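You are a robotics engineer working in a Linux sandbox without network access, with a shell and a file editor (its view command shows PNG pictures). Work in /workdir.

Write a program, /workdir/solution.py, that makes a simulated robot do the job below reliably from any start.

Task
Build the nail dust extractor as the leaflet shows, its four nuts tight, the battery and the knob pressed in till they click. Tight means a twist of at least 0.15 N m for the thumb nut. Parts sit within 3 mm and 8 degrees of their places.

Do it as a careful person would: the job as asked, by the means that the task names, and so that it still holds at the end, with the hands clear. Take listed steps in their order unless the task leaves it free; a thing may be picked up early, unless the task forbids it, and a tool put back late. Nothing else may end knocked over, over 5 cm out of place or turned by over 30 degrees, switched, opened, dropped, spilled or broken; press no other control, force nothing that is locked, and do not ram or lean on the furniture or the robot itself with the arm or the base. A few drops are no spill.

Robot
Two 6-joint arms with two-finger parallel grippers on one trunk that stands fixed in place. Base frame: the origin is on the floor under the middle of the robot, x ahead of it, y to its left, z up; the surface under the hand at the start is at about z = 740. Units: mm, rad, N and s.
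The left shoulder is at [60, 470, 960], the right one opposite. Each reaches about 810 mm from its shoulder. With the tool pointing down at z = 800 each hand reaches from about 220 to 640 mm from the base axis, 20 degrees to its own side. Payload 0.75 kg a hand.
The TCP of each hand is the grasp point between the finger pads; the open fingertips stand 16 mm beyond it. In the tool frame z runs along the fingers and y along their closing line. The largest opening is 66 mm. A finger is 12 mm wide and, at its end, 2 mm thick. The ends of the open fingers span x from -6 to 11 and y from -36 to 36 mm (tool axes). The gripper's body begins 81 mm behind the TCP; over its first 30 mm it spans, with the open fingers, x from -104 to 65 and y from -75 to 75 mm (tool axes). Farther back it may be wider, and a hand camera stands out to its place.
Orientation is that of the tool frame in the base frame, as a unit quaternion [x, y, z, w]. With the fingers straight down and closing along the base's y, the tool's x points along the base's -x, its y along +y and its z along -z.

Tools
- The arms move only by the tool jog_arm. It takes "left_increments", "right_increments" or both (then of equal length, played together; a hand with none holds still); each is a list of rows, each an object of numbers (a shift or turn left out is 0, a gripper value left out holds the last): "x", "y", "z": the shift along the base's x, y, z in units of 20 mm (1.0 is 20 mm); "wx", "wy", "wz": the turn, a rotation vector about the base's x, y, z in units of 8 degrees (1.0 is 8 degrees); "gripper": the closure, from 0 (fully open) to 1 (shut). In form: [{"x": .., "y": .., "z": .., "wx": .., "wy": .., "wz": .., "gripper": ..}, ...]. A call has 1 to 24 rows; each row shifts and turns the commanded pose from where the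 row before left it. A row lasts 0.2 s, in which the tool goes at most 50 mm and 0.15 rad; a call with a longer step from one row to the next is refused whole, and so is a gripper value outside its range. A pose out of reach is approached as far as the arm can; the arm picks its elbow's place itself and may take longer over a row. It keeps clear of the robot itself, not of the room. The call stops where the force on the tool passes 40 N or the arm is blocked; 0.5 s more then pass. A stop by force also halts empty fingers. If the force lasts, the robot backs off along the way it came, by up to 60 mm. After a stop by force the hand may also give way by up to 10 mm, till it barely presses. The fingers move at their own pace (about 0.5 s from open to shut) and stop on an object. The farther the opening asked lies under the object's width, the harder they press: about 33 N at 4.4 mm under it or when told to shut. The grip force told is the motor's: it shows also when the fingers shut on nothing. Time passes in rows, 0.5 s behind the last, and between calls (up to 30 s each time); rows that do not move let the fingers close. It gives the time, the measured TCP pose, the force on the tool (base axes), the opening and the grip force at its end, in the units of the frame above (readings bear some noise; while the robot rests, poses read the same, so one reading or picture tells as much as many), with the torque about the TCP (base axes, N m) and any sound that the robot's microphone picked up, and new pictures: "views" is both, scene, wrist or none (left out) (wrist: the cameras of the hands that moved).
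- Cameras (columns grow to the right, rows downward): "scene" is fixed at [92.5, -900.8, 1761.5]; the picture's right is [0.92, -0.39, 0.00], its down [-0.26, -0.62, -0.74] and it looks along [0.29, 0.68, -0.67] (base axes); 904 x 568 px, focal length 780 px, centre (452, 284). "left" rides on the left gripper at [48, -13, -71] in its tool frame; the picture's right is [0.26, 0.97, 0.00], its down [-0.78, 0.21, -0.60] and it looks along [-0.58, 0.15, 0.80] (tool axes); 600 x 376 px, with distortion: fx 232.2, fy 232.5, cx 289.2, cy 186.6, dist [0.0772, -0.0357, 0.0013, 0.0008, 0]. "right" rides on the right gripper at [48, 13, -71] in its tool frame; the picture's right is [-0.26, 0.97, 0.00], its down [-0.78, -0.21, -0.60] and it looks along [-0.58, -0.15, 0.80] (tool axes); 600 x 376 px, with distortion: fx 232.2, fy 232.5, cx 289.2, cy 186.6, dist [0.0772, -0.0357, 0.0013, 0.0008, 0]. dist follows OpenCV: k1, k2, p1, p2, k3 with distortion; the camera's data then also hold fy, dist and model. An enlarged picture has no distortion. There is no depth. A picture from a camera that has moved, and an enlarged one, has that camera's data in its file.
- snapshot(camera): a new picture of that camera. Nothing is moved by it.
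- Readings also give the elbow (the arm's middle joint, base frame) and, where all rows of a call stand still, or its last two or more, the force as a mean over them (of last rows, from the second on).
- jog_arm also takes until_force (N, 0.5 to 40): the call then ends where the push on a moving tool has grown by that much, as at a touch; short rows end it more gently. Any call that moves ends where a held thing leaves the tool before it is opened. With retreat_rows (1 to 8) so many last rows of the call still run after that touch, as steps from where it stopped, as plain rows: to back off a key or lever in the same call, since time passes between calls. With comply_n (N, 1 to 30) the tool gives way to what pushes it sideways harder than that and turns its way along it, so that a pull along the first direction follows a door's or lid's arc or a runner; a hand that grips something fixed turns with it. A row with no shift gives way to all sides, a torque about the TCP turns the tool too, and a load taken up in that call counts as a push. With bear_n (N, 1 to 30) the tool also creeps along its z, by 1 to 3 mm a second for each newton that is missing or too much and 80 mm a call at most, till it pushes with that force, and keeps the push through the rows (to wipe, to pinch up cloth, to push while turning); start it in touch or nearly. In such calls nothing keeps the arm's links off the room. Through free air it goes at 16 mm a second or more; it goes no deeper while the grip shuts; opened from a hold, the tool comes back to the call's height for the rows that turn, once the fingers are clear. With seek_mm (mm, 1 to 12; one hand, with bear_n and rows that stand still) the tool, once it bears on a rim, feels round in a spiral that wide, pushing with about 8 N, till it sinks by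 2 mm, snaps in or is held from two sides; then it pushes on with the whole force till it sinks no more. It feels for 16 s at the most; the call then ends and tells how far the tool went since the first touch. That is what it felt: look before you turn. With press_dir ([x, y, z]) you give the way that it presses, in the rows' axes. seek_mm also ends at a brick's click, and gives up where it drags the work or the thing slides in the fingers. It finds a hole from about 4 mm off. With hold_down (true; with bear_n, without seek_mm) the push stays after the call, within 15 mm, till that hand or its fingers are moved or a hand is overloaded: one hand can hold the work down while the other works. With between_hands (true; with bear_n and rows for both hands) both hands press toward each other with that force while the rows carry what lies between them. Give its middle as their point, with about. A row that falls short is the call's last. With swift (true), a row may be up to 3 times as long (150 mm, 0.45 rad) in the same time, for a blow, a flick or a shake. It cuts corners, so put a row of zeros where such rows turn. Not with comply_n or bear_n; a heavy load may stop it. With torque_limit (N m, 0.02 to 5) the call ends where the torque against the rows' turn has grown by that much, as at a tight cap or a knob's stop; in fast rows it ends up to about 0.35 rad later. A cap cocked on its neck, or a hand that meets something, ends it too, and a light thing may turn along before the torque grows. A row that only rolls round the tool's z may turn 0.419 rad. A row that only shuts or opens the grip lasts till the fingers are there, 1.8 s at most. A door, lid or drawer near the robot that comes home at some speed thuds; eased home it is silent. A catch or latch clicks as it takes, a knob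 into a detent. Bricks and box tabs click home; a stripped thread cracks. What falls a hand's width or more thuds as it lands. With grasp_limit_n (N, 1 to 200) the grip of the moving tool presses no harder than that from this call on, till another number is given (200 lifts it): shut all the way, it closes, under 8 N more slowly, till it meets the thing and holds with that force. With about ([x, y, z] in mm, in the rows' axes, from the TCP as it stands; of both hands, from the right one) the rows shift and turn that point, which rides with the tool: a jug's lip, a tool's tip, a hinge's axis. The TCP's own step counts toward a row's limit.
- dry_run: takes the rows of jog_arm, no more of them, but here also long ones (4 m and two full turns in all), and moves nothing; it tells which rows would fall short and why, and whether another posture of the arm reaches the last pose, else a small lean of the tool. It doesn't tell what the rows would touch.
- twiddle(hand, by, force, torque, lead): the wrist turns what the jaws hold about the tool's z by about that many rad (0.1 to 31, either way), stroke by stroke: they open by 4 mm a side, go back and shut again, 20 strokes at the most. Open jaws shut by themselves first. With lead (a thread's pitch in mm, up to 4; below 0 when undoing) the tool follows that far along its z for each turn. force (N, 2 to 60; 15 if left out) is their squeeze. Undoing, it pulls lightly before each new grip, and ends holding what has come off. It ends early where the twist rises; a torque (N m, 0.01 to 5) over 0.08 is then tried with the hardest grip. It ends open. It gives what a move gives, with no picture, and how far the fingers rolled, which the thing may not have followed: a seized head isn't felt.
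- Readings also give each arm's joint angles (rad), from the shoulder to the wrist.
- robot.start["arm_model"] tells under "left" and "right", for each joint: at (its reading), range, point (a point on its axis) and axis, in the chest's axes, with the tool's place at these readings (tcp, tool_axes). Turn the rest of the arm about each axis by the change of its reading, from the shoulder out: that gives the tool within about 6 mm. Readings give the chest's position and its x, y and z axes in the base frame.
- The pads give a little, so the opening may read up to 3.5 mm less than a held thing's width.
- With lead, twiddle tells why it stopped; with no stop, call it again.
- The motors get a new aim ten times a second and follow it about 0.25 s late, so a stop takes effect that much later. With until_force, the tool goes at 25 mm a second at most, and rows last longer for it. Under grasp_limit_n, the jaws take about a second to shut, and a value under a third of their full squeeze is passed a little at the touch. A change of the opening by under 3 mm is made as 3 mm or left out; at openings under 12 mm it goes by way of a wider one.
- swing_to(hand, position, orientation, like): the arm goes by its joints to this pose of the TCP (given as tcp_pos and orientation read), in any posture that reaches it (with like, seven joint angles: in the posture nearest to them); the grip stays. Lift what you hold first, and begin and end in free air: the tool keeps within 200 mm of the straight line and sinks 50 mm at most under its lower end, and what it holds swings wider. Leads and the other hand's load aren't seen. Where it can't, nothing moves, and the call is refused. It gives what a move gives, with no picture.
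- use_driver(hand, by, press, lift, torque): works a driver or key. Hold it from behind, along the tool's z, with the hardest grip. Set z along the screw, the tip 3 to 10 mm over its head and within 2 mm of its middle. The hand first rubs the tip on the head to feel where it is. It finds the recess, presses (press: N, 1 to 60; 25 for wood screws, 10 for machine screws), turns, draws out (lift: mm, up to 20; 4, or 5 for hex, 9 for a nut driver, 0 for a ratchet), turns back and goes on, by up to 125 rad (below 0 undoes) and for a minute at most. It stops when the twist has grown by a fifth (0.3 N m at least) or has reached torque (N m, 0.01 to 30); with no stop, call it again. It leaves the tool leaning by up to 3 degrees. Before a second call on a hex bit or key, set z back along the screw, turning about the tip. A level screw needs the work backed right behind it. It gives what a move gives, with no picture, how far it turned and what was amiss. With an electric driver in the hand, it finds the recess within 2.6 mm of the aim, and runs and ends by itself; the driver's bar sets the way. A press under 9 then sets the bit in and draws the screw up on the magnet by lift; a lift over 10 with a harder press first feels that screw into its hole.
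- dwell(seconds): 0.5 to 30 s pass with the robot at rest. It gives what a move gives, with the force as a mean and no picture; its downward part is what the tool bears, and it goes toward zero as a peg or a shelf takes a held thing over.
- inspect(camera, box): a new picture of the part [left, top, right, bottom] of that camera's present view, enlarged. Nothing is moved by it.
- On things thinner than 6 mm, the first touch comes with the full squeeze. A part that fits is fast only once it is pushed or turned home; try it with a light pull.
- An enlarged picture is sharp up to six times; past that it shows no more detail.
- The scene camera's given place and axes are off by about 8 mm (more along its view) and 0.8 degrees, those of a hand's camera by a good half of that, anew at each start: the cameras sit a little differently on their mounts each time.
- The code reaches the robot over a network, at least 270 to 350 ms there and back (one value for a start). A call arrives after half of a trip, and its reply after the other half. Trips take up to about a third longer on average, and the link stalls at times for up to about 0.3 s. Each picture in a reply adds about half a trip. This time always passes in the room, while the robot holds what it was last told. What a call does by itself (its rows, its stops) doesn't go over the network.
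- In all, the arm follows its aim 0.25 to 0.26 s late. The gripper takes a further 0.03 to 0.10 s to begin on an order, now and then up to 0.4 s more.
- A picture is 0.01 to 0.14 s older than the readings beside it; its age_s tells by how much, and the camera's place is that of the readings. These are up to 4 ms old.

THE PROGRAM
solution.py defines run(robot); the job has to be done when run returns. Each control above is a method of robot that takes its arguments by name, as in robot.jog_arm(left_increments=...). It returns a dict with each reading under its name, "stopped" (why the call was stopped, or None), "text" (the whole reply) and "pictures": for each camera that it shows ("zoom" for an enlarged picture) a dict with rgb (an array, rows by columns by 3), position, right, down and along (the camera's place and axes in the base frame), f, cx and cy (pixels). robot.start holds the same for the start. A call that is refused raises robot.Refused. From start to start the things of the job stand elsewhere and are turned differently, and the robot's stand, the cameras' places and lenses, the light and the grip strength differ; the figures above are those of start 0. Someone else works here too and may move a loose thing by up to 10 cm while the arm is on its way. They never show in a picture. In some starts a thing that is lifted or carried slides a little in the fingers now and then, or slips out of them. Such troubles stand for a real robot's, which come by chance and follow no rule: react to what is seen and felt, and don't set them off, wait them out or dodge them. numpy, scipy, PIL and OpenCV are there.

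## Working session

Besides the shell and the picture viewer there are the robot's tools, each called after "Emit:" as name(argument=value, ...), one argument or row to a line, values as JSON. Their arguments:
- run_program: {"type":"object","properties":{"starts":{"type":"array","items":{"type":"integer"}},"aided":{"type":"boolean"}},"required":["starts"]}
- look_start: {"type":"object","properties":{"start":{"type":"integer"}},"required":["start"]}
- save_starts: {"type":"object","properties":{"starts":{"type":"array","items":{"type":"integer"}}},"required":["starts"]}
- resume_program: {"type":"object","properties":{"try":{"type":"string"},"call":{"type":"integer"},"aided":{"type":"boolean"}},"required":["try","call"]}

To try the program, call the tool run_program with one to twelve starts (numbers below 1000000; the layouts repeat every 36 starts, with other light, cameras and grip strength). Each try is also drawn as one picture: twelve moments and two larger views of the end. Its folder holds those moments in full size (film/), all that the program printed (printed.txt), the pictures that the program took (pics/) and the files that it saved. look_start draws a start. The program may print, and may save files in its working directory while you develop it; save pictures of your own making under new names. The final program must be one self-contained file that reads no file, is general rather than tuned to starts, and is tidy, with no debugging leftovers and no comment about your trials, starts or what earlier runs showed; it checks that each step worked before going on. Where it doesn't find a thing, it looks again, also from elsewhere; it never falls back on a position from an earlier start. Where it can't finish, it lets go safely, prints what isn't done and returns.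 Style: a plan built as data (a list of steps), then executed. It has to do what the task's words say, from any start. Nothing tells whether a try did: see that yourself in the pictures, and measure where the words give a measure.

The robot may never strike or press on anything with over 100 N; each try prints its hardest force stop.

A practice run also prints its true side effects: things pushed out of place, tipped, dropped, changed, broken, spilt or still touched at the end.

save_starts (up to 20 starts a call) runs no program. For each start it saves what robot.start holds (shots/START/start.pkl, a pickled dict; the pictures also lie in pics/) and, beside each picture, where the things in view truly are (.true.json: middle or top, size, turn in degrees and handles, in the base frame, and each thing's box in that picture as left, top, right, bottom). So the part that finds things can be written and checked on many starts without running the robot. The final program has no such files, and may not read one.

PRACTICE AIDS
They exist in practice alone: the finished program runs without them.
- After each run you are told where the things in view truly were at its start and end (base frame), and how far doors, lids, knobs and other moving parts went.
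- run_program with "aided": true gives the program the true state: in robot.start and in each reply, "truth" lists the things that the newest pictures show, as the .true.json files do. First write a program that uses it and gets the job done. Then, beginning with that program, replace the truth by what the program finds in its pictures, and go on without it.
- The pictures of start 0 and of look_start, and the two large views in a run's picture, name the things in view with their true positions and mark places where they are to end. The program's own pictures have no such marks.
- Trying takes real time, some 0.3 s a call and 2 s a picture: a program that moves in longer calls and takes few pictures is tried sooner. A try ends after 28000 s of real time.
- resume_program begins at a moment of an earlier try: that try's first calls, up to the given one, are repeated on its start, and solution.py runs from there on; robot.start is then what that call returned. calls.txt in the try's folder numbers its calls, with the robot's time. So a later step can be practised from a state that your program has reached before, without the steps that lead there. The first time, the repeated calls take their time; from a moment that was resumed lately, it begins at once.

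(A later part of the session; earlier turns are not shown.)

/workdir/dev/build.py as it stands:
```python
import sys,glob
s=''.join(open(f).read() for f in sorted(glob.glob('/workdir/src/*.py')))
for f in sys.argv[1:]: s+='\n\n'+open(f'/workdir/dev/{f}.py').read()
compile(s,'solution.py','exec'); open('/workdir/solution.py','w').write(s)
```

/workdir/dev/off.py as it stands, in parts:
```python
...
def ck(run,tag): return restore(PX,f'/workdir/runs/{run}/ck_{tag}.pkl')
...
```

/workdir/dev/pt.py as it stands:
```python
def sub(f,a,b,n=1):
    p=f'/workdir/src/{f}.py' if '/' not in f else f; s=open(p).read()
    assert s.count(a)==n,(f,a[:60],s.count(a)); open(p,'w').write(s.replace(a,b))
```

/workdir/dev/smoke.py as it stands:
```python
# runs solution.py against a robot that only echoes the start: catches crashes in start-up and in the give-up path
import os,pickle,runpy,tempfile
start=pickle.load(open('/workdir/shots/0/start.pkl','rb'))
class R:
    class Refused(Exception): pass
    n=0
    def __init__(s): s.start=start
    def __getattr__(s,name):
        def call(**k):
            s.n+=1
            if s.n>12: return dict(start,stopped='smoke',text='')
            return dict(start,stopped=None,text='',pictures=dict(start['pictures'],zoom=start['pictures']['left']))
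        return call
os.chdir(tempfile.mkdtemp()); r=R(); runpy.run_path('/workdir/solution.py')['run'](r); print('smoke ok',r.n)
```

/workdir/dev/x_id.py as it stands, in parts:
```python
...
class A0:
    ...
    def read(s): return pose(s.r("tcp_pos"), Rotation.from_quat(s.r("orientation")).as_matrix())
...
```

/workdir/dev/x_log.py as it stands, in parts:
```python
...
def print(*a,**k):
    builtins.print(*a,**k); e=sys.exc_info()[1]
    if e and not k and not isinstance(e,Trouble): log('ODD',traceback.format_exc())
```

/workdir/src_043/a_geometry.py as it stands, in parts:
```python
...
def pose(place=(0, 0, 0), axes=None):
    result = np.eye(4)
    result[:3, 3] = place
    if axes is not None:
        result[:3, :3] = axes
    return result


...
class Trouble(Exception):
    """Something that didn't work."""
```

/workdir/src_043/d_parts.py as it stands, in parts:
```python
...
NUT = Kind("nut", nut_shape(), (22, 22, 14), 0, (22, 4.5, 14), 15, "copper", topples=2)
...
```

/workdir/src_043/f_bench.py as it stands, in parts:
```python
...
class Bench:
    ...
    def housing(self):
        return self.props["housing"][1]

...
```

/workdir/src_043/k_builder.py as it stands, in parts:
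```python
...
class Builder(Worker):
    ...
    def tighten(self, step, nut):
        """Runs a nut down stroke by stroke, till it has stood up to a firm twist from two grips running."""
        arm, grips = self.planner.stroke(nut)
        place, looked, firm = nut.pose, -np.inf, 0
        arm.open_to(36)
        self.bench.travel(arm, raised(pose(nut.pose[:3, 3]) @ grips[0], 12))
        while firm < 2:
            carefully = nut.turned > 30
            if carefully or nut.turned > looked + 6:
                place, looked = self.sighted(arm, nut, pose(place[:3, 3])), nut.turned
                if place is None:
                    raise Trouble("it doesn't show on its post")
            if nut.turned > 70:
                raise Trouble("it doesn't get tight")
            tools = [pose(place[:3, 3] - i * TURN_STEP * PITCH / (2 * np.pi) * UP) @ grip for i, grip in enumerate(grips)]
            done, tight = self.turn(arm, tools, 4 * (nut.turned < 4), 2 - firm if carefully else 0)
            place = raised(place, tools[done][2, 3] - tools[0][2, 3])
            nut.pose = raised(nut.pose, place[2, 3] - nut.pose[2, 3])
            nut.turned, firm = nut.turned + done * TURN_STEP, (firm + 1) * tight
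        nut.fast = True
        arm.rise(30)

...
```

```bash
cd /workdir && python - <<'EOF'
exec(open('/workdir/dev/pt.py').read())
sub('k_builder','''            if nut.turned > 70:
                raise Trouble("it doesn't get tight")
''','''            if nut.turned > 70:  # far more than its thread takes
                if place[2, 3] > (self.bench.housing @ step.seat)[2, 3] + 2:
                    nut.turned = 0.0
                    raise Trouble("it doesn't run down")
                print("%s: it is down and the hardest grip turns it no farther, but its twist is not confirmed" % step)
                break
''')
EOF
sed -n '/def tighten/,/arm.rise(30)/p' src/k_builder.py; grep -h 'SIGHTED\|fit nut' runs/042_start253/log.txt | tail -12 | cut -c1-120; python - <<'EOF'
exec(open('/workdir/dev/off.py').read())
import glob
# how far the nuts' sighted heights lay from their seat at the end of tightening
out=[]
for d in sorted(glob.glob('/workdir/runs/039_*')+glob.glob('/workdir/runs/042_*')):
    try: w=ck(d.split('/')[-1],'17')
    except Exception as e: continue
    out.append([round(float(t.pose[2,3]-w.bench.housing[2,3]-78.4),1) for t in w.bench.things if t.kind is NUT and t.fast]+[round(float(t.turned)) for t in w.bench.things if t.kind is NUT and t.fast])
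print(out)
EOF
```

```text
    def tighten(self, step, nut):
        """Runs a nut down stroke by stroke, till it has stood up to a firm twist from two grips running."""
        arm, grips = self.planner.stroke(nut)
        place, looked, firm = nut.pose, -np.inf, 0
        arm.open_to(36)
        self.bench.travel(arm, raised(pose(nut.pose[:3, 3]) @ grips[0], 12))
        while firm < 2:
            carefully = nut.turned > 30
            if carefully or nut.turned > looked + 6:
                place, looked = self.sighted(arm, nut, pose(place[:3, 3])), nut.turned
                if place is None:
                    raise Trouble("it doesn't show on its post")
            if nut.turned > 70:  # far more than its thread takes
                if place[2, 3] > (self.bench.housing @ step.seat)[2, 3] + 2:
                    nut.turned = 0.0
                    raise Trouble("it doesn't run down")
                print("%s: it is down and the hardest grip turns it no farther, but its twist is not confirmed" % step)
                break
            tools = [pose(place[:3, 3] - i * TURN_STEP * PITCH / (2 * np.pi) * UP) @ grip for i, grip in enumerate(grips)]
            done, tight = self.turn(arm, tools, 4 * (nut.turned < 4), 2 - firm if carefully else 0)
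            place = raised(place, tools[done][2, 3] - tools[0][2, 3])
            nut.pose = raised(nut.pose, place[2, 3] - nut.pose[2, 3])
            nut.turned, firm = nut.turned + done * TURN_STEP, (firm + 1) * tight
        nut.fast = True
        arm.rise(30)
   fit nut q0.64 94 [ 1.3  0.8  6.1  2.  -2.3 -0. ]
   fit nut q0.60 94 [ 1.2  0.4  5.1 -2.9  2.8  0.1]
   fit nut q0.72 94 [ 1.2  0.8  7.1  5.7 -6.8 -0. ]
   fit nut q0.70 144 [-0.4 -0.   0.7 -0.2 -0.1 -0. ]
   fit nut q0.68 144 [ 0.7  0.2  0.4 -0.1  0.1  0. ]
   fit nut q0.68 144 [-0.5  0.4 -0.3 -0.3  0.  -0. ]
   fit nut q0.70 144 [ 0.2 -0.1  0.1 -0.2  0.1 -0. ]
   fit nut q0.71 144 [-0.7  0.4 -0.1 -0.3  0.  -0. ]
   fit nut q0.71 144 [ 0.1  0.2 -0.  -0.1 -0.1 -0. ]
   fit nut q0.72 144 [-0.2 -0.  -0.1 -0.2  0.1 -0. ]
   fit nut q0.71 144 [ 0.2 -0.3  0.2 -0.3  0.2 -0. ]
   fit nut q0.70 144 [-0.6  0.5  0.1 -0.1  0.2  0. ]
[[0.3, 0.6, 0.1, 0.2, 40, 39, 39, 40], [0.3, 0.6, 0.5, 0.8, 39, 42, 40, 46], [0.3, 0.1, 0.2, 0.6, 41, 40, 40, 40], [0.3, 0.1, 0.0, 0.1, 40, 40, 41, 40], [0.1, 0.3, 0.9, 0.4, 42, 40, 40, 40], [-0.3, 0.4, -0.4, 0.7, 39, 40, 40, 40], [0.7, 0.9, 0.5, 0.4, 41, 40, 40, 40], [1.1, 2.4, 1.2, 0.2, 40, 40, 40, 40], [0.1, 0.3, 0.4, 0.6, 40, 40, 40, 40], [-0.1, -0.3, 0.2, 0.5, 40, 40, 42, 40], [1.6, 0.4, 0.5, 0.7, 42, 40, 39, 41], [0.3, 0.3, 0.6, 0.3, 40, 40, 40, 40], [-0.1, 0.7, 1.0, 0.2, 40, 40, 40, 40], [0.3, 0.4, 0.6, 0.8, 40, 39, 40, 40], [0.3, 0.6, 0.1, 0.2, 40, 43, 40, 41]]<string>:45: DeprecationWarning: Pickle, copy, and deepcopy support will be removed from itertools in Python 3.14.
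```

```bash
cd /workdir && python - <<'EOF'
exec(open('/workdir/dev/pt.py').read())
sub('k_builder','''            if nut.turned > 70:  # far more than its thread takes
                if place[2, 3] > (self.bench.housing @ step.seat)[2, 3] + 2:
''','''            if nut.turned > 62:  # half as much again as its thread takes
                if place[2, 3] > (self.bench.housing @ step.seat)[2, 3] + 2.5:
''')
sub('k_builder','''"%s: it is down and the hardest grip turns it no farther, but its twist is not confirmed"''','''"%s: it is down and the fingers slip on it, but a firm twist has not been felt"''')
EOF
rm -rf src_044 && cp -r src src_044 && python dev/build.py && cp solution.py out/solution_044.py && python dev/smoke.py | tail -1 | cut -c1-200; awk 'length>130' solution.py | wc -l; diff out/solution_043.py solution.py; sed -n 1,32p solution.py
```

```text
smoke ok 26
0
2428,2429c2428,2433
<             if nut.turned > 70:
<                 raise Trouble("it doesn't get tight")
---
>             if nut.turned > 62:  # half as much again as its thread takes
>                 if place[2, 3] > (self.bench.housing @ step.seat)[2, 3] + 2.5:
>                     nut.turned = 0.0
>                     raise Trouble("it doesn't run down")
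>                 print("%s: it is down and the fingers slip on it, but a firm twist has not been felt" % step)
>                 break
"""Builds the nail dust extractor as its leaflet shows.

The hand cameras first calibrate both arms on the housing, and then find the parts by fitting their edges.
PLAN, near the end, lists the leaflet's steps. Each is checked by sight, by twist or by its click before the next begins.
Lengths are in mm, angles in rad; a pose is a 4 x 4 matrix, a twist a shift followed by a rotation vector.
"""
import contextlib
import copy
import functools
import itertools

import cv2
import numpy as np
from scipy.spatial import ConvexHull
from scipy.spatial.transform import Rotation

TABLE = 740.0
UP = np.array([0.0, 0.0, 1.0])


# ---------------------------------------------------------------- geometry

def spin(vector):
    """Rotation matrix of a rotation vector."""
    return cv2.Rodrigues(np.array(vector, float))[0]


def unspin(matrix):
    """Rotation vector of a rotation matrix."""
    axis = np.array([matrix[2, 1] - matrix[1, 2], matrix[0, 2] - matrix[2, 0], matrix[1, 0] - matrix[0, 1]]) / 2
    sine, cosine = np.linalg.norm(axis), (np.trace(matrix) - 1) / 2
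    if cosine < -0.99:
```

Emit:
run_program(
  starts=[275,298,264,265,266,267,268,269,270,271,272,273],
)

```text
start 275: the program ran to its end; ended at 3413 s after 1760 calls; force stops 0; side effects: none; picture: runs/044_start275/film.png
truly, at the start (base frame, mm): extractor housing middle [500.0, 38.0, 784.0], turned -90.0 degrees; fan damper middle [444.0, 477.0, 747.0], turned -176.0 degrees; frame spacer middle [318.0, 362.0, 745.0], turned 157.0 degrees; fan damper middle [443.0, 553.0, 745.0], turned -54.0 degrees; frame spacer middle [462.0, 433.0, 753.0], turned 101.0 degrees; fan damper middle [348.0, -32.0, 745.0], turned 26.0 degrees; fan damper middle [317.0, 464.0, 745.0], turned -115.0 degrees; frame spacer middle [685.0, 162.0, 745.0], turned -103.0 degrees; extractor fan middle [636.0, 416.0, 760.0], turned -123.0 degrees; filter frame middle [555.0, 245.0, 759.0], turned -91.0 degrees; filter cassette middle [596.0, -289.0, 758.0], turned -90.0 degrees; filter cassette middle [628.0, -383.0, 758.0], turned -39.0 degrees; extractor grille middle [552.0, -173.0, 763.0], turned -90.0 degrees; wrist rest middle [377.0, -370.0, 763.0], turned -87.0 degrees; thumb nut middle [367.0, -229.0, 755.0], turned -78.0 degrees; thumb nut middle [306.0, -50.0, 747.0], turned -145.0 degrees
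truly, at the end (base frame, mm): extractor housing middle [495.0, 42.0, 784.0], turned -92.0 degrees; filter frame middle [471.0, 69.0, 804.0], turned -92.0 degrees; filter cassette middle [471.0, 42.0, 805.0], turned -92.0 degrees; filter cassette middle [473.0, 95.0, 805.0], turned -92.0 degrees; extractor grille middle [471.0, 69.0, 823.0], turned -92.0 degrees; wrist rest middle [576.0, 65.0, 833.0], turned -92.0 degrees; thumb nut middle [417.0, 18.0, 825.0], turned -66.0 degrees; thumb nut middle [526.0, 119.0, 825.0], turned -163.0 degrees; thumb nut middle [522.0, 14.0, 825.0], turned -145.0 degrees; thumb nut middle [421.0, 123.0, 825.0], turned -12.0 degrees; battery pack middle [527.0, -41.0, 781.0], turned 88.0 degrees; speed knob middle [426.0, -38.0, 795.0], turned 51.0 degrees; fan board middle [505.0, 318.0, 745.0], turned -91.0 degrees; grille board middle [500.0, -235.0, 748.0], turned -90.0 degrees

start 298: the program ran to its end; ended at 3804 s after 1882 calls; force stops 0; side effects: none; picture: runs/044_start298/film.png
truly, at the start (base frame, mm): extractor housing middle [502.0, -3.0, 784.0], turned 88.0 degrees; fan damper middle [259.0, 323.0, 745.0], turned -173.0 degrees; frame spacer middle [264.0, 248.0, 745.0], turned -110.0 degrees; fan damper middle [293.0, 317.0, 745.0], turned -172.0 degrees; frame spacer middle [277.0, 443.0, 745.0], turned 27.0 degrees; fan damper middle [394.0, 287.0, 753.0], turned 61.0 degrees; frame spacer middle [369.0, 447.0, 753.0], turned 8.0 degrees; fan damper middle [326.0, 53.0, 745.0], turned 13.0 degrees; frame spacer middle [282.0, 404.0, 745.0], turned 75.0 degrees; extractor fan middle [511.0, 495.0, 758.0], turned 12.0 degrees; filter frame middle [531.0, 244.0, 759.0],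 turned -85.0 degrees; filter cassette middle [481.0, -496.0, 750.0], turned 54.0 degrees; filter cassette middle [615.0, -390.0, 755.0], turned -97.0 degrees; extractor grille middle [502.0, -223.0, 763.0], turned -90.0 degrees; wrist rest middle [344.0, -341.0, 763.0], turned -90.0 degrees; thumb nut middle [290.0, -116.0, 747.0], turned -155.0 degrees
truly, at the end (base frame, mm): extractor housing middle [471.0, 9.0, 784.0], turned 88.0 degrees; filter frame middle [495.0, -18.0, 804.0], turned -92.0 degrees; filter cassette middle [496.0, 9.0, 805.0], turned -91.0 degrees; filter cassette middle [495.0, -45.0, 805.0], turned -92.0 degrees; extractor grille middle [495.0, -18.0, 823.0], turned -92.0 degrees; wrist rest middle [390.0, -15.0, 833.0], turned -92.0 degrees; thumb nut middle [445.0, 36.0, 825.0], turned 176.0 degrees; thumb nut middle [550.0, 33.0, 825.0], turned 128.0 degrees; thumb nut middle [441.0, -69.0, 825.0], turned -116.0 degrees; battery pack middle [439.0, 92.0, 781.0], turned 88.0 degrees; speed knob middle [541.0, 89.0, 795.0], turned 106.0 degrees; fan board middle [473.0, 311.0, 745.0], turned -85.0 degrees; grille board middle [450.0, -285.0, 748.0], turned -90.0 degrees
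the nut at -52, -52: it doesn't show on its post

start 264: the program ran to its end; ended at 4078 s after 2027 calls; force stops 0; side effects: none; picture: runs/044_start264/film.png
truly, at the start (base frame, mm): extractor housing middle [513.0, 40.0, 784.0], turned -90.0 degrees; fan damper middle [334.0, 334.0, 745.0], turned -5.0 degrees; frame spacer middle [332.0, 154.0, 745.0], turned -155.0 degrees; fan damper middle [448.0, 177.0, 753.0], turned -92.0 degrees; frame spacer middle [341.0, 397.0, 745.0], turned -107.0 degrees; fan damper middle [440.0, 328.0, 753.0], turned -34.0 degrees; frame spacer middle [329.0, 121.0, 745.0], turned 168.0 degrees; fan damper middle [373.0, -50.0, 745.0], turned -134.0 degrees; frame spacer middle [326.0, 15.0, 745.0], turned -32.0 degrees; extractor fan middle [588.0, 424.0, 760.0], turned 34.0 degrees; filter frame middle [588.0, 242.0, 759.0], turned -86.0 degrees; filter cassette middle [598.0, -479.0, 750.0], turned 47.0 degrees; filter cassette middle [577.0, -316.0, 758.0], turned -157.0 degrees; extractor grille middle [552.0, -173.0, 763.0], turned -90.0 degrees; wrist rest middle [452.0, -489.0, 755.0], turned -39.0 degrees; thumb nut middle [335.0, -257.0, 747.0], turned -148.0 degrees
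truly, at the end (base frame, mm): extractor housing middle [514.0, 38.0, 784.0], turned -92.0 degrees; frame spacer middle [544.0, 116.0, 788.0], turned -3.0 degrees; extractor fan middle [490.0, 64.0, 770.0], turned -2.0 degrees; filter frame middle [489.0, 64.0, 804.0], turned -92.0 degrees; filter cassette middle [489.0, 37.0, 805.0], turned 89.0 degrees; filter cassette middle [490.0, 91.0, 805.0], turned 88.0 degrees; extractor grille middle [489.0, 65.0, 823.0], turned -92.0 degrees; wrist rest middle [595.0, 62.0, 833.0], turned 88.0 degrees; thumb nut middle [438.0, 119.0, 825.0], turned 145.0 degrees; thumb nut middle [540.0, 11.0, 825.0], turned 98.0 degrees; thumb nut middle [543.0, 116.0, 825.0], turned -81.0 degrees; thumb nut middle [435.0, 14.0, 825.0], turned 152.0 degrees; battery pack middle [546.0, -45.0, 781.0], turned 88.0 degrees; speed knob middle [444.0, -42.0, 795.0], turned -126.0 degrees; fan board middle [511.0, 320.0, 745.0], turned -90.0 degrees; grille board middle [500.0, -235.0, 748.0], turned -90.0 degrees

start 265: the program ran to its end; ended at 3232 s after 1681 calls; force stops 0; side effects: none; picture: runs/044_start265/film.png
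truly, at the start (base frame, mm): extractor housing middle [460.0, 200.0, 784.0], turned -90.0 degrees; fan damper middle [343.0, 660.0, 745.0], turned -19.0 degrees; frame spacer middle [400.0, 644.0, 745.0], turned -99.0 degrees; fan damper middle [308.0, 294.0, 745.0], turned 78.0 degrees; frame spacer middle [385.0, 386.0, 753.0], turned 143.0 degrees; fan damper middle [289.0, 679.0, 745.0], turned -30.0 degrees; frame spacer middle [312.0, 543.0, 753.0], turned -71.0 degrees; fan damper middle [266.0, 349.0, 745.0], turned -135.0 degrees; frame spacer middle [291.0, 146.0, 745.0], turned 172.0 degrees; extractor fan middle [530.0, 566.0, 760.0], turned 54.0 degrees; filter frame middle [486.0, 402.0, 759.0], turned -89.0 degrees; filter cassette middle [486.0, -246.0, 755.0], turned 90.0 degrees; filter cassette middle [619.0, -225.0, 755.0], turned 76.0 degrees; extractor grille middle [549.0, -25.0, 763.0], turned 171.0 degrees; wrist rest middle [308.0, -136.0, 763.0], turned 90.0 degrees; thumb nut middle [264.0, 101.0, 747.0], turned 149.0 degrees
truly, at the end (base frame, mm): extractor housing middle [460.0, 200.0, 784.0], turned -90.0 degrees; filter frame middle [435.0, 226.0, 804.0], turned -90.0 degrees; filter cassette middle [435.0, 198.0, 805.0], turned -90.0 degrees; filter cassette middle [435.0, 253.0, 805.0], turned -90.0 degrees; extractor grille middle [435.0, 226.0, 823.0], turned 90.0 degrees; wrist rest middle [541.0, 225.0, 833.0], turned 90.0 degrees; thumb nut middle [488.0, 278.0, 825.0], turned 101.0 degrees; thumb nut middle [383.0, 278.0, 825.0], turned 97.0 degrees; thumb nut middle [488.0, 173.0, 825.0], turned 35.0 degrees; thumb nut middle [383.0, 173.0, 825.0], turned 48.0 degrees; battery pack middle [495.0, 118.0, 781.0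], turned -90.0 degrees; speed knob middle [394.0, 117.0, 795.0], turned -14.0 degrees; fan board middle [434.0, 474.0, 745.0], turned -89.0 degrees

start 266: the program ran to its end; ended at 3204 s after 1644 calls; force stops 0; side effects: none; picture: runs/044_start266/film.png
truly, at the start (base frame, mm): extractor housing middle [467.0, -1.0, 784.0], turned -91.0 degrees; fan damper middle [330.0, 487.0, 745.0], turned -97.0 degrees; frame spacer middle [281.0, 230.0, 745.0], turned -161.0 degrees; fan damper middle [369.0, 516.0, 745.0], turned 46.0 degrees; frame spacer middle [380.0, 367.0, 753.0], turned 3.0 degrees; fan damper middle [541.0, 257.0, 753.0], turned 140.0 degrees; frame spacer middle [322.0, 284.0, 753.0], turned 114.0 degrees; fan damper middle [295.0, 469.0, 745.0], turned -35.0 degrees; frame spacer middle [408.0, 364.0, 753.0], turned 65.0 degrees; extractor fan middle [568.0, 405.0, 760.0], turned 113.0 degrees; filter frame middle [446.0, 201.0, 759.0], turned 13.0 degrees; filter cassette middle [593.0, -377.0, 758.0], turned -81.0 degrees; filter cassette middle [328.0, -233.0, 758.0], turned 179.0 degrees; extractor grille middle [502.0, -223.0, 763.0], turned -90.0 degrees; wrist rest middle [362.0, -443.0, 762.0], turned -94.0 degrees; thumb nut middle [262.0, -161.0, 747.0], turned -78.0 degrees
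truly, at the end (base frame, mm): extractor housing middle [458.0, -4.0, 784.0], turned -90.0 degrees; extractor fan middle [433.0, 23.0, 770.0], turned 90.0 degrees; filter frame middle [433.0, 22.0, 804.0], turned 89.0 degrees; filter cassette middle [432.0, -5.0, 805.0], turned -90.0 degrees; filter cassette middle [433.0, 49.0, 805.0], turned -91.0 degrees; extractor grille middle [433.0, 23.0, 823.0], turned -91.0 degrees; wrist rest middle [538.0, 21.0, 833.0], turned 89.0 degrees; thumb nut middle [380.0, -30.0, 825.0], turned -92.0 degrees; thumb nut middle [381.0, 75.0, 825.0], turned -64.0 degrees; thumb nut middle [485.0, -31.0, 825.0], turned 53.0 degrees; thumb nut middle [486.0, 74.0, 825.0], turned 75.0 degrees; battery pack middle [492.0, -86.0, 781.0], turned -90.0 degrees; speed knob middle [390.0, -85.0, 795.0], turned 132.0 degrees; fan board middle [450.0, 285.0, 745.0], turned -90.0 degrees; grille board middle [450.0, -285.0, 748.0], turned -90.0 degrees
the spacer at 52, -52: the spacer doesn't sit right in the hand

start 267: the program ran to its end; ended at 3065 s after 1631 calls; force stops 0; side effects: none; picture: runs/044_start267/film.png
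truly, at the start (base frame, mm): extractor housing middle [460.0, 200.0, 784.0], turned -90.0 degrees; fan damper middle [270.0, 570.0, 745.0], turned 122.0 degrees; frame spacer middle [277.0, 527.0, 745.0], turned 1.0 degrees; fan damper middle [327.0, 329.0, 745.0], turned 92.0 degrees; frame spacer middle [289.0, 129.0, 745.0], turned -135.0 degrees; fan damper middle [288.0, 697.0, 745.0], turned 179.0 degrees; frame spacer middle [350.0, 470.0, 753.0], turned 80.0 degrees; fan damper middle [301.0, 663.0, 745.0], turned 18.0 degrees; frame spacer middle [291.0, 330.0, 745.0], turned -67.0 degrees; extractor fan middle [482.0, 638.0, 760.0], turned 137.0 degrees; filter frame middle [547.0, 407.0, 759.0], turned -125.0 degrees; filter cassette middle [546.0, -139.0, 758.0], turned -90.0 degrees; filter cassette middle [529.0, -312.0, 750.0], turned 113.0 degrees; extractor grille middle [497.0, -1.0, 763.0], turned 92.0 degrees; wrist rest middle [313.0, -147.0, 763.0], turned 80.0 degrees; thumb nut middle [282.0, 53.0, 747.0], turned 87.0 degrees
truly, at the end (base frame, mm): extractor housing middle [459.0, 202.0, 784.0], turned -91.0 degrees; extractor fan middle [435.0, 229.0, 770.0], turned 89.0 degrees; filter frame middle [434.0, 228.0, 804.0], turned -91.0 degrees; filter cassette middle [435.0, 255.0, 805.0], turned 89.0 degrees; filter cassette middle [434.0, 201.0, 805.0], turned -91.0 degrees; extractor grille middle [435.0, 229.0, 823.0], turned 89.0 degrees; wrist rest middle [540.0, 227.0, 833.0], turned 89.0 degrees; thumb nut middle [486.0, 175.0, 825.0], turned 59.0 degrees; thumb nut middle [381.0, 177.0, 825.0], turned 122.0 degrees; thumb nut middle [383.0, 282.0, 825.0], turned 135.0 degrees; thumb nut middle [488.0, 280.0, 825.0],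 turned 106.0 degrees; battery pack middle [492.0, 120.0, 781.0], turned 89.0 degrees; speed knob middle [390.0, 121.0, 795.0], turned 41.0 degrees; fan board middle [450.0, 485.0, 745.0], turned -90.0 degrees
the cassette at 0, -27: stopped in row 21 (right hand): the held thing left the tool; the commanded pose is now the measured one

start 268: the program ran to its end; ended at 3387 s after 1714 calls; force stops 0; side effects: none; picture: runs/044_start268/film.png
truly, at the start (base frame, mm): extractor housing middle [505.0, 48.0, 784.0], turned -85.0 degrees; fan damper middle [472.0, 526.0, 745.0], turned 102.0 degrees; frame spacer middle [369.0, 543.0, 745.0], turned -163.0 degrees; fan damper middle [342.0, 104.0, 745.0], turned 93.0 degrees; frame spacer middle [428.0, 328.0, 753.0], turned -178.0 degrees; fan damper middle [664.0, 119.0, 745.0], turned 25.0 degrees; frame spacer middle [371.0, 254.0, 753.0], turned -179.0 degrees; fan damper middle [340.0, 167.0, 745.0], turned -22.0 degrees; frame spacer middle [348.0, -16.0, 745.0], turned 78.0 degrees; extractor fan middle [608.0, 467.0, 760.0], turned -80.0 degrees; filter frame middle [552.0, 263.0, 759.0], turned -90.0 degrees; filter cassette middle [653.0, -293.0, 757.0], turned -72.0 degrees; filter cassette middle [652.0, -444.0, 750.0], turned 77.0 degrees; extractor grille middle [552.0, -173.0, 763.0], turned -90.0 degrees; wrist rest middle [394.0, -291.0, 763.0], turned -90.0 degrees; thumb nut middle [434.0, -170.0, 755.0], turned 88.0 degrees
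truly, at the end (base frame, mm): extractor housing middle [425.0, 60.0, 784.0], turned -85.0 degrees; extractor fan middle [397.0, 83.0, 770.0], turned -175.0 degrees; filter frame middle [398.0, 83.0, 804.0], turned -85.0 degrees; filter cassette middle [395.0, 110.0, 805.0], turned -85.0 degrees; filter cassette middle [400.0, 56.0, 805.0], turned 96.0 degrees; extractor grille middle [398.0, 84.0, 823.0], turned -85.0 degrees; wrist rest middle [503.0, 93.0, 833.0], turned 95.0 degrees; thumb nut middle [445.0, 140.0, 825.0], turned 101.0 degrees; thumb nut middle [350.0, 26.0, 825.0], turned 86.0 degrees; thumb nut middle [341.0, 130.0, 825.0], turned -28.0 degrees; thumb nut middle [455.0, 36.0, 825.0], turned -36.0 degrees; battery pack middle [467.0, -19.0, 781.0], turned -85.0 degrees; speed knob middle [366.0, -28.0, 795.0], turned -145.0 degrees; fan board middle [500.0, 335.0, 745.0], turned -90.0 degrees; grille board middle [500.0, -235.0, 748.0], turned -90.0 degrees

start 269: the program ran to its end; ended at 3207 s after 1608 calls; force stops 0; side effects: none; picture: runs/044_start269/film.png
truly, at the start (base frame, mm): extractor housing middle [429.0, 7.0, 784.0], turned -90.0 degrees; fan damper middle [423.0, 217.0, 753.0], turned 70.0 degrees; frame spacer middle [279.0, 441.0, 745.0], turned -119.0 degrees; fan damper middle [353.0, 400.0, 753.0], turned 161.0 degrees; frame spacer middle [286.0, 285.0, 745.0], turned 83.0 degrees; fan damper middle [430.0, 509.0, 745.0], turned 3.0 degrees; frame spacer middle [380.0, 209.0, 753.0], turned -123.0 degrees; fan damper middle [300.0, 155.0, 747.0], turned 91.0 degrees; frame spacer middle [525.0, 472.0, 745.0], turned 47.0 degrees; extractor fan middle [502.0, 357.0, 760.0],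 turned -90.0 degrees; filter frame middle [538.0, 208.0, 759.0], turned 17.0 degrees; filter cassette middle [546.0, -339.0, 758.0], turned -90.0 degrees; filter cassette middle [601.0, -425.0, 757.0], turned 52.0 degrees; extractor grille middle [502.0, -223.0, 763.0], turned -90.0 degrees; wrist rest middle [389.0, -469.0, 760.0], turned 74.0 degrees; thumb nut middle [281.0, -141.0, 747.0], turned 110.0 degrees
truly, at the end (base frame, mm): extractor housing middle [427.0, 7.0, 784.0], turned -91.0 degrees; extractor fan middle [403.0, 34.0, 770.0], turned -91.0 degrees; filter frame middle [403.0, 33.0, 804.0], turned 89.0 degrees; filter cassette middle [403.0, 6.0, 805.0], turned -91.0 degrees; filter cassette middle [404.0, 60.0, 805.0], turned 89.0 degrees; extractor grille middle [403.0, 34.0, 823.0], turned -91.0 degrees; wrist rest middle [508.0, 31.0, 833.0], turned -91.0 degrees; thumb nut middle [454.0, -20.0, 825.0], turned 94.0 degrees; thumb nut middle [349.0, -18.0, 825.0], turned 35.0 degrees; thumb nut middle [456.0, 85.0, 825.0], turned 121.0 degrees; thumb nut middle [351.0, 87.0, 825.0], turned -5.0 degrees; battery pack middle [460.0, -76.0, 781.0], turned -91.0 degrees; speed knob middle [359.0, -74.0, 795.0], turned -52.0 degrees; grille board middle [450.0, -285.0, 748.0], turned -90.0 degrees; fan board middle [450.0, 285.0, 745.0], turned -90.0 degrees

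start 270: the program ran to its end; ended at 3508 s after 1727 calls; force stops 0; side effects: none; picture: runs/044_start270/film.png
truly, at the start (base frame, mm): extractor housing middle [504.0, 49.0, 784.0], turned -90.0 degrees; fan damper middle [333.0, 410.0, 745.0], turned 98.0 degrees; frame spacer middle [471.0, 500.0, 745.0], turned 69.0 degrees; fan damper middle [316.0, 342.0, 745.0], turned 100.0 degrees; frame spacer middle [322.0, 29.0, 745.0], turned 165.0 degrees; fan damper middle [410.0, 349.0, 753.0], turned 67.0 degrees; frame spacer middle [432.0, 517.0, 745.0], turned 92.0 degrees; fan damper middle [643.0, 137.0, 745.0], turned 169.0 degrees; frame spacer middle [371.0, 310.0, 753.0], turned 8.0 degrees; extractor fan middle [552.0, 407.0, 760.0], turned -90.0 degrees; filter frame middle [552.0, 263.0, 759.0], turned -90.0 degrees; filter cassette middle [600.0, -294.0, 758.0], turned -93.0 degrees; filter cassette middle [598.0, -408.0, 755.0], turned 23.0 degrees; extractor grille middle [562.0, -176.0, 763.0], turned -93.0 degrees; wrist rest middle [366.0, -349.0, 763.0], turned -135.0 degrees; thumb nut middle [354.0, -32.0, 747.0], turned -145.0 degrees
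truly, at the end (base frame, mm): extractor housing middle [419.0, 48.0, 784.0], turned -87.0 degrees; filter frame middle [393.0, 72.0, 804.0], turned -87.0 degrees; filter cassette middle [394.0, 45.0, 805.0], turned -86.0 degrees; filter cassette middle [391.0, 98.0, 805.0], turned 93.0 degrees; extractor grille middle [393.0, 73.0, 823.0], turned -87.0 degrees; wrist rest middle [497.0, 78.0, 833.0], turned 93.0 degrees; thumb nut middle [337.0, 122.0, 825.0], turned -122.0 degrees; thumb nut middle [442.0, 128.0, 825.0], turned -105.0 degrees; thumb nut middle [343.0, 17.0, 825.0], turned -58.0 degrees; thumb nut middle [448.0, 23.0, 825.0], turned -146.0 degrees; battery pack middle [458.0, -32.0, 781.0], turned -87.0 degrees; speed knob middle [357.0, -38.0, 795.0], turned -129.0 degrees; fan board middle [500.0, 335.0, 745.0], turned -90.0 degrees; grille board middle [507.0, -235.0, 748.0], turned -93.0 degrees

start 271: the program ran to its end; ended at 3573 s after 1849 calls; force stops 0; side effects: none; picture: runs/044_start271/film.png
truly, at the start (base frame, mm): extractor housing middle [513.0, 45.0, 784.0], turned -92.0 degrees; fan damper middle [369.0, 354.0, 745.0], turned 73.0 degrees; frame spacer middle [405.0, 240.0, 753.0], turned -33.0 degrees; fan damper middle [448.0, 313.0, 753.0], turned 100.0 degrees; frame spacer middle [436.0, 479.0, 753.0], turned -28.0 degrees; fan damper middle [343.0, 321.0, 745.0], turned 6.0 degrees; frame spacer middle [329.0, 408.0, 745.0], turned -70.0 degrees; extractor fan middle [700.0, 467.0, 760.0], turned 155.0 degrees; filter frame middle [600.0, 282.0, 759.0], turned 4.0 degrees; filter cassette middle [392.0, -150.0, 758.0], turned -56.0 degrees; filter cassette middle [579.0, -498.0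, 750.0], turned -8.0 degrees; extractor grille middle [552.0, -173.0, 763.0], turned -90.0 degrees; wrist rest middle [407.0, -383.0, 763.0], turned -87.0 degrees; thumb nut middle [355.0, -55.0, 747.0], turned 4.0 degrees; thumb nut middle [326.0, 25.0, 747.0], turned 131.0 degrees; thumb nut middle [328.0, 84.0, 747.0], turned 169.0 degrees
truly, at the end (base frame, mm): extractor housing middle [512.0, 47.0, 784.0], turned -93.0 degrees; filter frame middle [488.0, 74.0, 804.0], turned 87.0 degrees; filter cassette middle [487.0, 47.0, 805.0], turned 87.0 degrees; filter cassette middle [490.0, 101.0, 805.0], turned -94.0 degrees; extractor grille middle [489.0, 75.0, 823.0], turned -93.0 degrees; wrist rest middle [594.0, 68.0, 833.0], turned -93.0 degrees; thumb nut middle [538.0, 19.0, 825.0], turned -64.0 degrees; thumb nut middle [544.0, 124.0, 825.0], turned 110.0 degrees; thumb nut middle [439.0, 130.0, 825.0], turned 136.0 degrees; thumb nut middle [433.0, 25.0, 825.0], turned -136.0 degrees; battery pack middle [541.0, -37.0, 781.0], turned 87.0 degrees; speed knob middle [440.0, -31.0, 795.0], turned 91.0 degrees; fan board middle [550.0, 366.0, 745.0], turned -96.0 degrees; grille board middle [500.0, -235.0, 748.0], turned -90.0 degrees
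the spacer at -52, -52: the spacer doesn't sit right in the hand

start 272: the program ran to its end; ended at 3128 s after 1578 calls; force stops 0; side effects: none; picture: runs/044_start272/film.png
truly, at the start (base frame, mm): extractor housing middle [454.0, -8.0, 784.0], turned -89.0 degrees; fan damper middle [477.0, 491.0, 745.0], turned 44.0 degrees; frame spacer middle [322.0, 65.0, 745.0], turned 58.0 degrees; frame spacer middle [305.0, 488.0, 745.0], turned 93.0 degrees; fan damper middle [278.0, 347.0, 745.0], turned -126.0 degrees; frame spacer middle [383.0, 188.0, 753.0], turned 20.0 degrees; fan damper middle [284.0, 144.0, 745.0], turned 94.0 degrees; frame spacer middle [413.0, 501.0, 745.0], turned -104.0 degrees; extractor fan middle [602.0, 370.0, 759.0], turned -92.0 degrees; filter frame middle [502.0, 213.0, 759.0], turned -90.0 degrees; filter cassette middle [546.0, -339.0, 758.0], turned -90.0 degrees; filter cassette middle [582.0, -446.0, 756.0], turned -1.0 degrees; extractor grille middle [502.0, -223.0, 763.0], turned -90.0 degrees; wrist rest middle [364.0, -446.0, 761.0], turned -32.0 degrees; thumb nut middle [310.0, -24.0, 747.0], turned 9.0 degrees; thumb nut middle [267.0, 96.0, 747.0], turned -137.0 degrees
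truly, at the end (base frame, mm): extractor housing middle [444.0, -11.0, 784.0], turned -89.0 degrees; filter frame middle [418.0, 14.0, 804.0], turned -89.0 degrees; filter cassette middle [419.0, -13.0, 805.0], turned -89.0 degrees; filter cassette middle [418.0, 40.0, 805.0], turned 91.0 degrees; extractor grille middle [418.0, 15.0, 823.0], turned -89.0 degrees; wrist rest middle [524.0, 16.0, 833.0], turned -89.0 degrees; thumb nut middle [472.0, -37.0, 825.0], turned -50.0 degrees; thumb nut middle [470.0, 68.0, 825.0], turned 158.0 degrees; thumb nut middle [365.0, 66.0, 825.0], turned -15.0 degrees; thumb nut middle [367.0, -39.0, 825.0], turned 104.0 degrees; battery pack middle [480.0, -93.0, 781.0], turned -89.0 degrees; speed knob middle [378.0, -95.0, 795.0], turned 46.0 degrees; grille board middle [450.0, -285.0, 748.0], turned -90.0 degrees; fan board middle [450.0, 285.0, 745.0], turned -90.0 degrees
the spacer at -52, 52: the spacer isn't where it was

start 273: the program ran to its end; ended at 3837 s after 1943 calls; force stops 0; side effects: none; picture: runs/044_start273/film.png
truly, at the start (base frame, mm): extractor housing middle [516.0, 157.0, 784.0], turned -93.0 degrees; fan damper middle [395.0, 359.0, 753.0], turned -148.0 degrees; frame spacer middle [370.0, 159.0, 745.0], turned -61.0 degrees; fan damper middle [436.0, 439.0, 753.0], turned 105.0 degrees; frame spacer middle [336.0, 327.0, 745.0], turned -77.0 degrees; fan damper middle [332.0, 220.0, 745.0], turned -42.0 degrees; frame spacer middle [337.0, 581.0, 745.0], turned -55.0 degrees; fan damper middle [325.0, 475.0, 745.0], turned 47.0 degrees; frame spacer middle [353.0, 390.0, 745.0], turned -57.0 degrees; extractor fan middle [548.0, 575.0, 760.0], turned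 1.0 degrees; filter frame middle [554.0, 401.0, 759.0], turned -106.0 degrees; filter cassette middle [475.0, -368.0, 750.0], turned -79.0 degrees; filter cassette middle [593.0, -319.0, 755.0], turned 178.0 degrees; extractor grille middle [589.0, -83.0, 763.0], turned -97.0 degrees; wrist rest middle [381.0, -237.0, 763.0], turned -70.0 degrees; thumb nut middle [412.0, -78.0, 755.0], turned -58.0 degrees
truly, at the end (base frame, mm): extractor housing middle [426.0, 165.0, 784.0], turned -91.0 degrees; filter frame middle [402.0, 192.0, 804.0], turned -91.0 degrees; filter cassette middle [402.0, 165.0, 805.0], turned 89.0 degrees; filter cassette middle [403.0, 219.0, 805.0], turned -91.0 degrees; extractor grille middle [402.0, 191.0, 823.0], turned -91.0 degrees; wrist rest middle [507.0, 189.0, 833.0], turned -91.0 degrees; thumb nut middle [350.0, 245.0, 825.0], turned -73.0 degrees; thumb nut middle [348.0, 140.0, 825.0], turned 16.0 degrees; thumb nut middle [455.0, 243.0, 825.0], turned 61.0 degrees; thumb nut middle [453.0, 138.0, 825.0], turned 125.0 degrees; battery pack middle [459.0, 82.0, 782.0], turned 89.0 degrees; speed knob middle [357.0, 85.0, 795.0], turned -50.0 degrees; fan board middle [500.0, 435.0, 745.0], turned -90.0 degrees
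```

```bash
cd /workdir && cmp solution.py out/solution_044.py && echo same && wc -l solution.py && python -m py_compile solution.py && echo compiles && grep -n "open(\|pickle\|truth\|imwrite\|np.load\|np.save" solution.py | head; ls runs | grep 044; ls runs/044_start298 runs/044_start298/film; cat runs/044_start298/printed.txt | tail -30
```

```text
same
2506 solution.py
compiles
044_start264
044_start265
044_start266
044_start267
044_start268
044_start269
044_start270
044_start271
044_start272
044_start273
044_start275
044_start298
runs/044_start298:
calls.txt
film
film.png
pics
printed.txt
solution.py

runs/044_start298/film:
00_0s.png
01_73s.png
02_160s.png
03_324s.png
04_654s.png
05_900s.png
06_1370s.png
07_1876s.png
08_2432s.png
09_2838s.png
10_3313s.png
11_3804s.png
the nut at -52, -52: it doesn't show on its post
```

View /workdir/runs/044_start298/film.png

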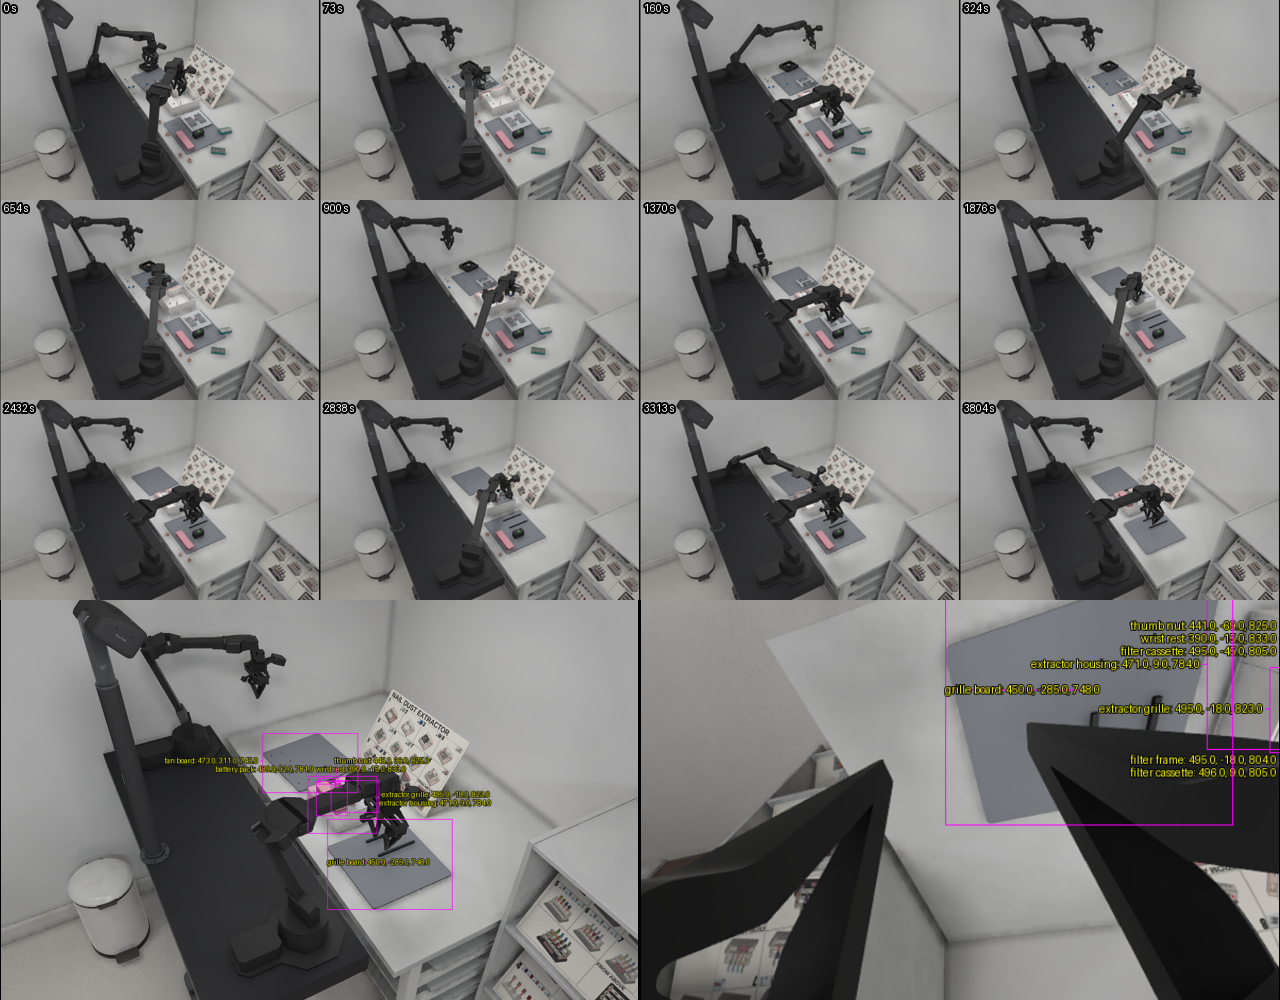

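```bash
cd /workdir && ls runs/044_start298/pics | tail -12; tail -25 runs/044_start298/calls.txt | cut -c1-220; for s in 264 265 266 267 268 269 270 271 272 273 275 298; do echo "== $s"; cat runs/044_start$s/printed.txt; done
```

```text
936_right.json
936_right.png
946_zoom.json
946_zoom.png
950_zoom.json
950_zoom.png
953_zoom.json
953_zoom.png
976_zoom.json
976_zoom.png
993_zoom.json
993_zoom.png
1858 3760.5 s inspect
1859 3767.0 s jog_arm
1860 3770.8 s jog_arm
1861 3771.2 s inspect
1862 3772.2 s snapshot
1863 3773.7 s jog_arm
1864 3775.0 s jog_arm
1865 3776.2 s jog_arm
1866 3777.6 s jog_arm
1867 3778.9 s jog_arm
1868 3780.3 s jog_arm
1869 3781.6 s jog_arm
1870 3782.9 s jog_arm
1871 3784.2 s jog_arm
1872 3785.5 s jog_arm
1873 3786.8 s jog_arm
1874 3788.1 s jog_arm
1875 3788.5 s inspect
1876 3790.2 s jog_arm
1877 3791.9 s jog_arm
1878 3794.1 s jog_arm
1879 3794.5 s inspect
1880 3797.1 s jog_arm
1881 3802.9 s jog_arm
1882 3804.2 s jog_arm
== 264
== 265
== 266
the spacer at 52, -52: the spacer doesn't sit right in the hand
== 267
the cassette at 0, -27: stopped in row 21 (right hand): the held thing left the tool; the commanded pose is now the measured one
== 268
== 269
== 270
== 271
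the spacer at -52, -52: the spacer doesn't sit right in the hand
== 272
the spacer at -52, 52: the spacer isn't where it was
== 273
== 275
== 298
the nut at -52, -52: it doesn't show on its post
```

```bash
cd /workdir && python - <<'E'
import os,re
from PIL import Image, ImageDraw
d='runs/044_start298/pics'
fs=sorted([f for f in os.listdir(d) if f.endswith('.png')], key=lambda f:int(f.split('_')[0]))
print(fs[-30:])
sel=fs[-12:]
W,H=480,330
im=Image.new('RGB',(W*4,H*3))
for i,f in enumerate(sel):
    p=Image.open(os.path.join(d,f)).convert('RGB'); p.thumbnail((W,H))
    ImageDraw.Draw(p).text((4,4),f,fill=(255,255,0))
    im.paste(p,((i%4)*W,(i//4)*H))
im.save('/tmp/last298.png')
E
```

```text
['1707_zoom.png', '1714_zoom.png', '1725_left.png', '1729_zoom.png', '1754_zoom.png', '1756_zoom.png', '1762_zoom.png', '1771_zoom.png', '1775_zoom.png', '1776_left.png', '1795_zoom.png', '1799_zoom.png', '1819_left.png', '1823_zoom.png', '1851_zoom.png', '1853_zoom.png', '1859_zoom.png', '1868_zoom.png', '1871_zoom.png', '1872_left.png', '1894_zoom.png', '1898_zoom.png', '1923_left.png', '1925_left.png', '1929_zoom.png', '1939_zoom.png', '1942_zoom.png', '1943_right.png', '1956_zoom.png', '1960_zoom.png']
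```

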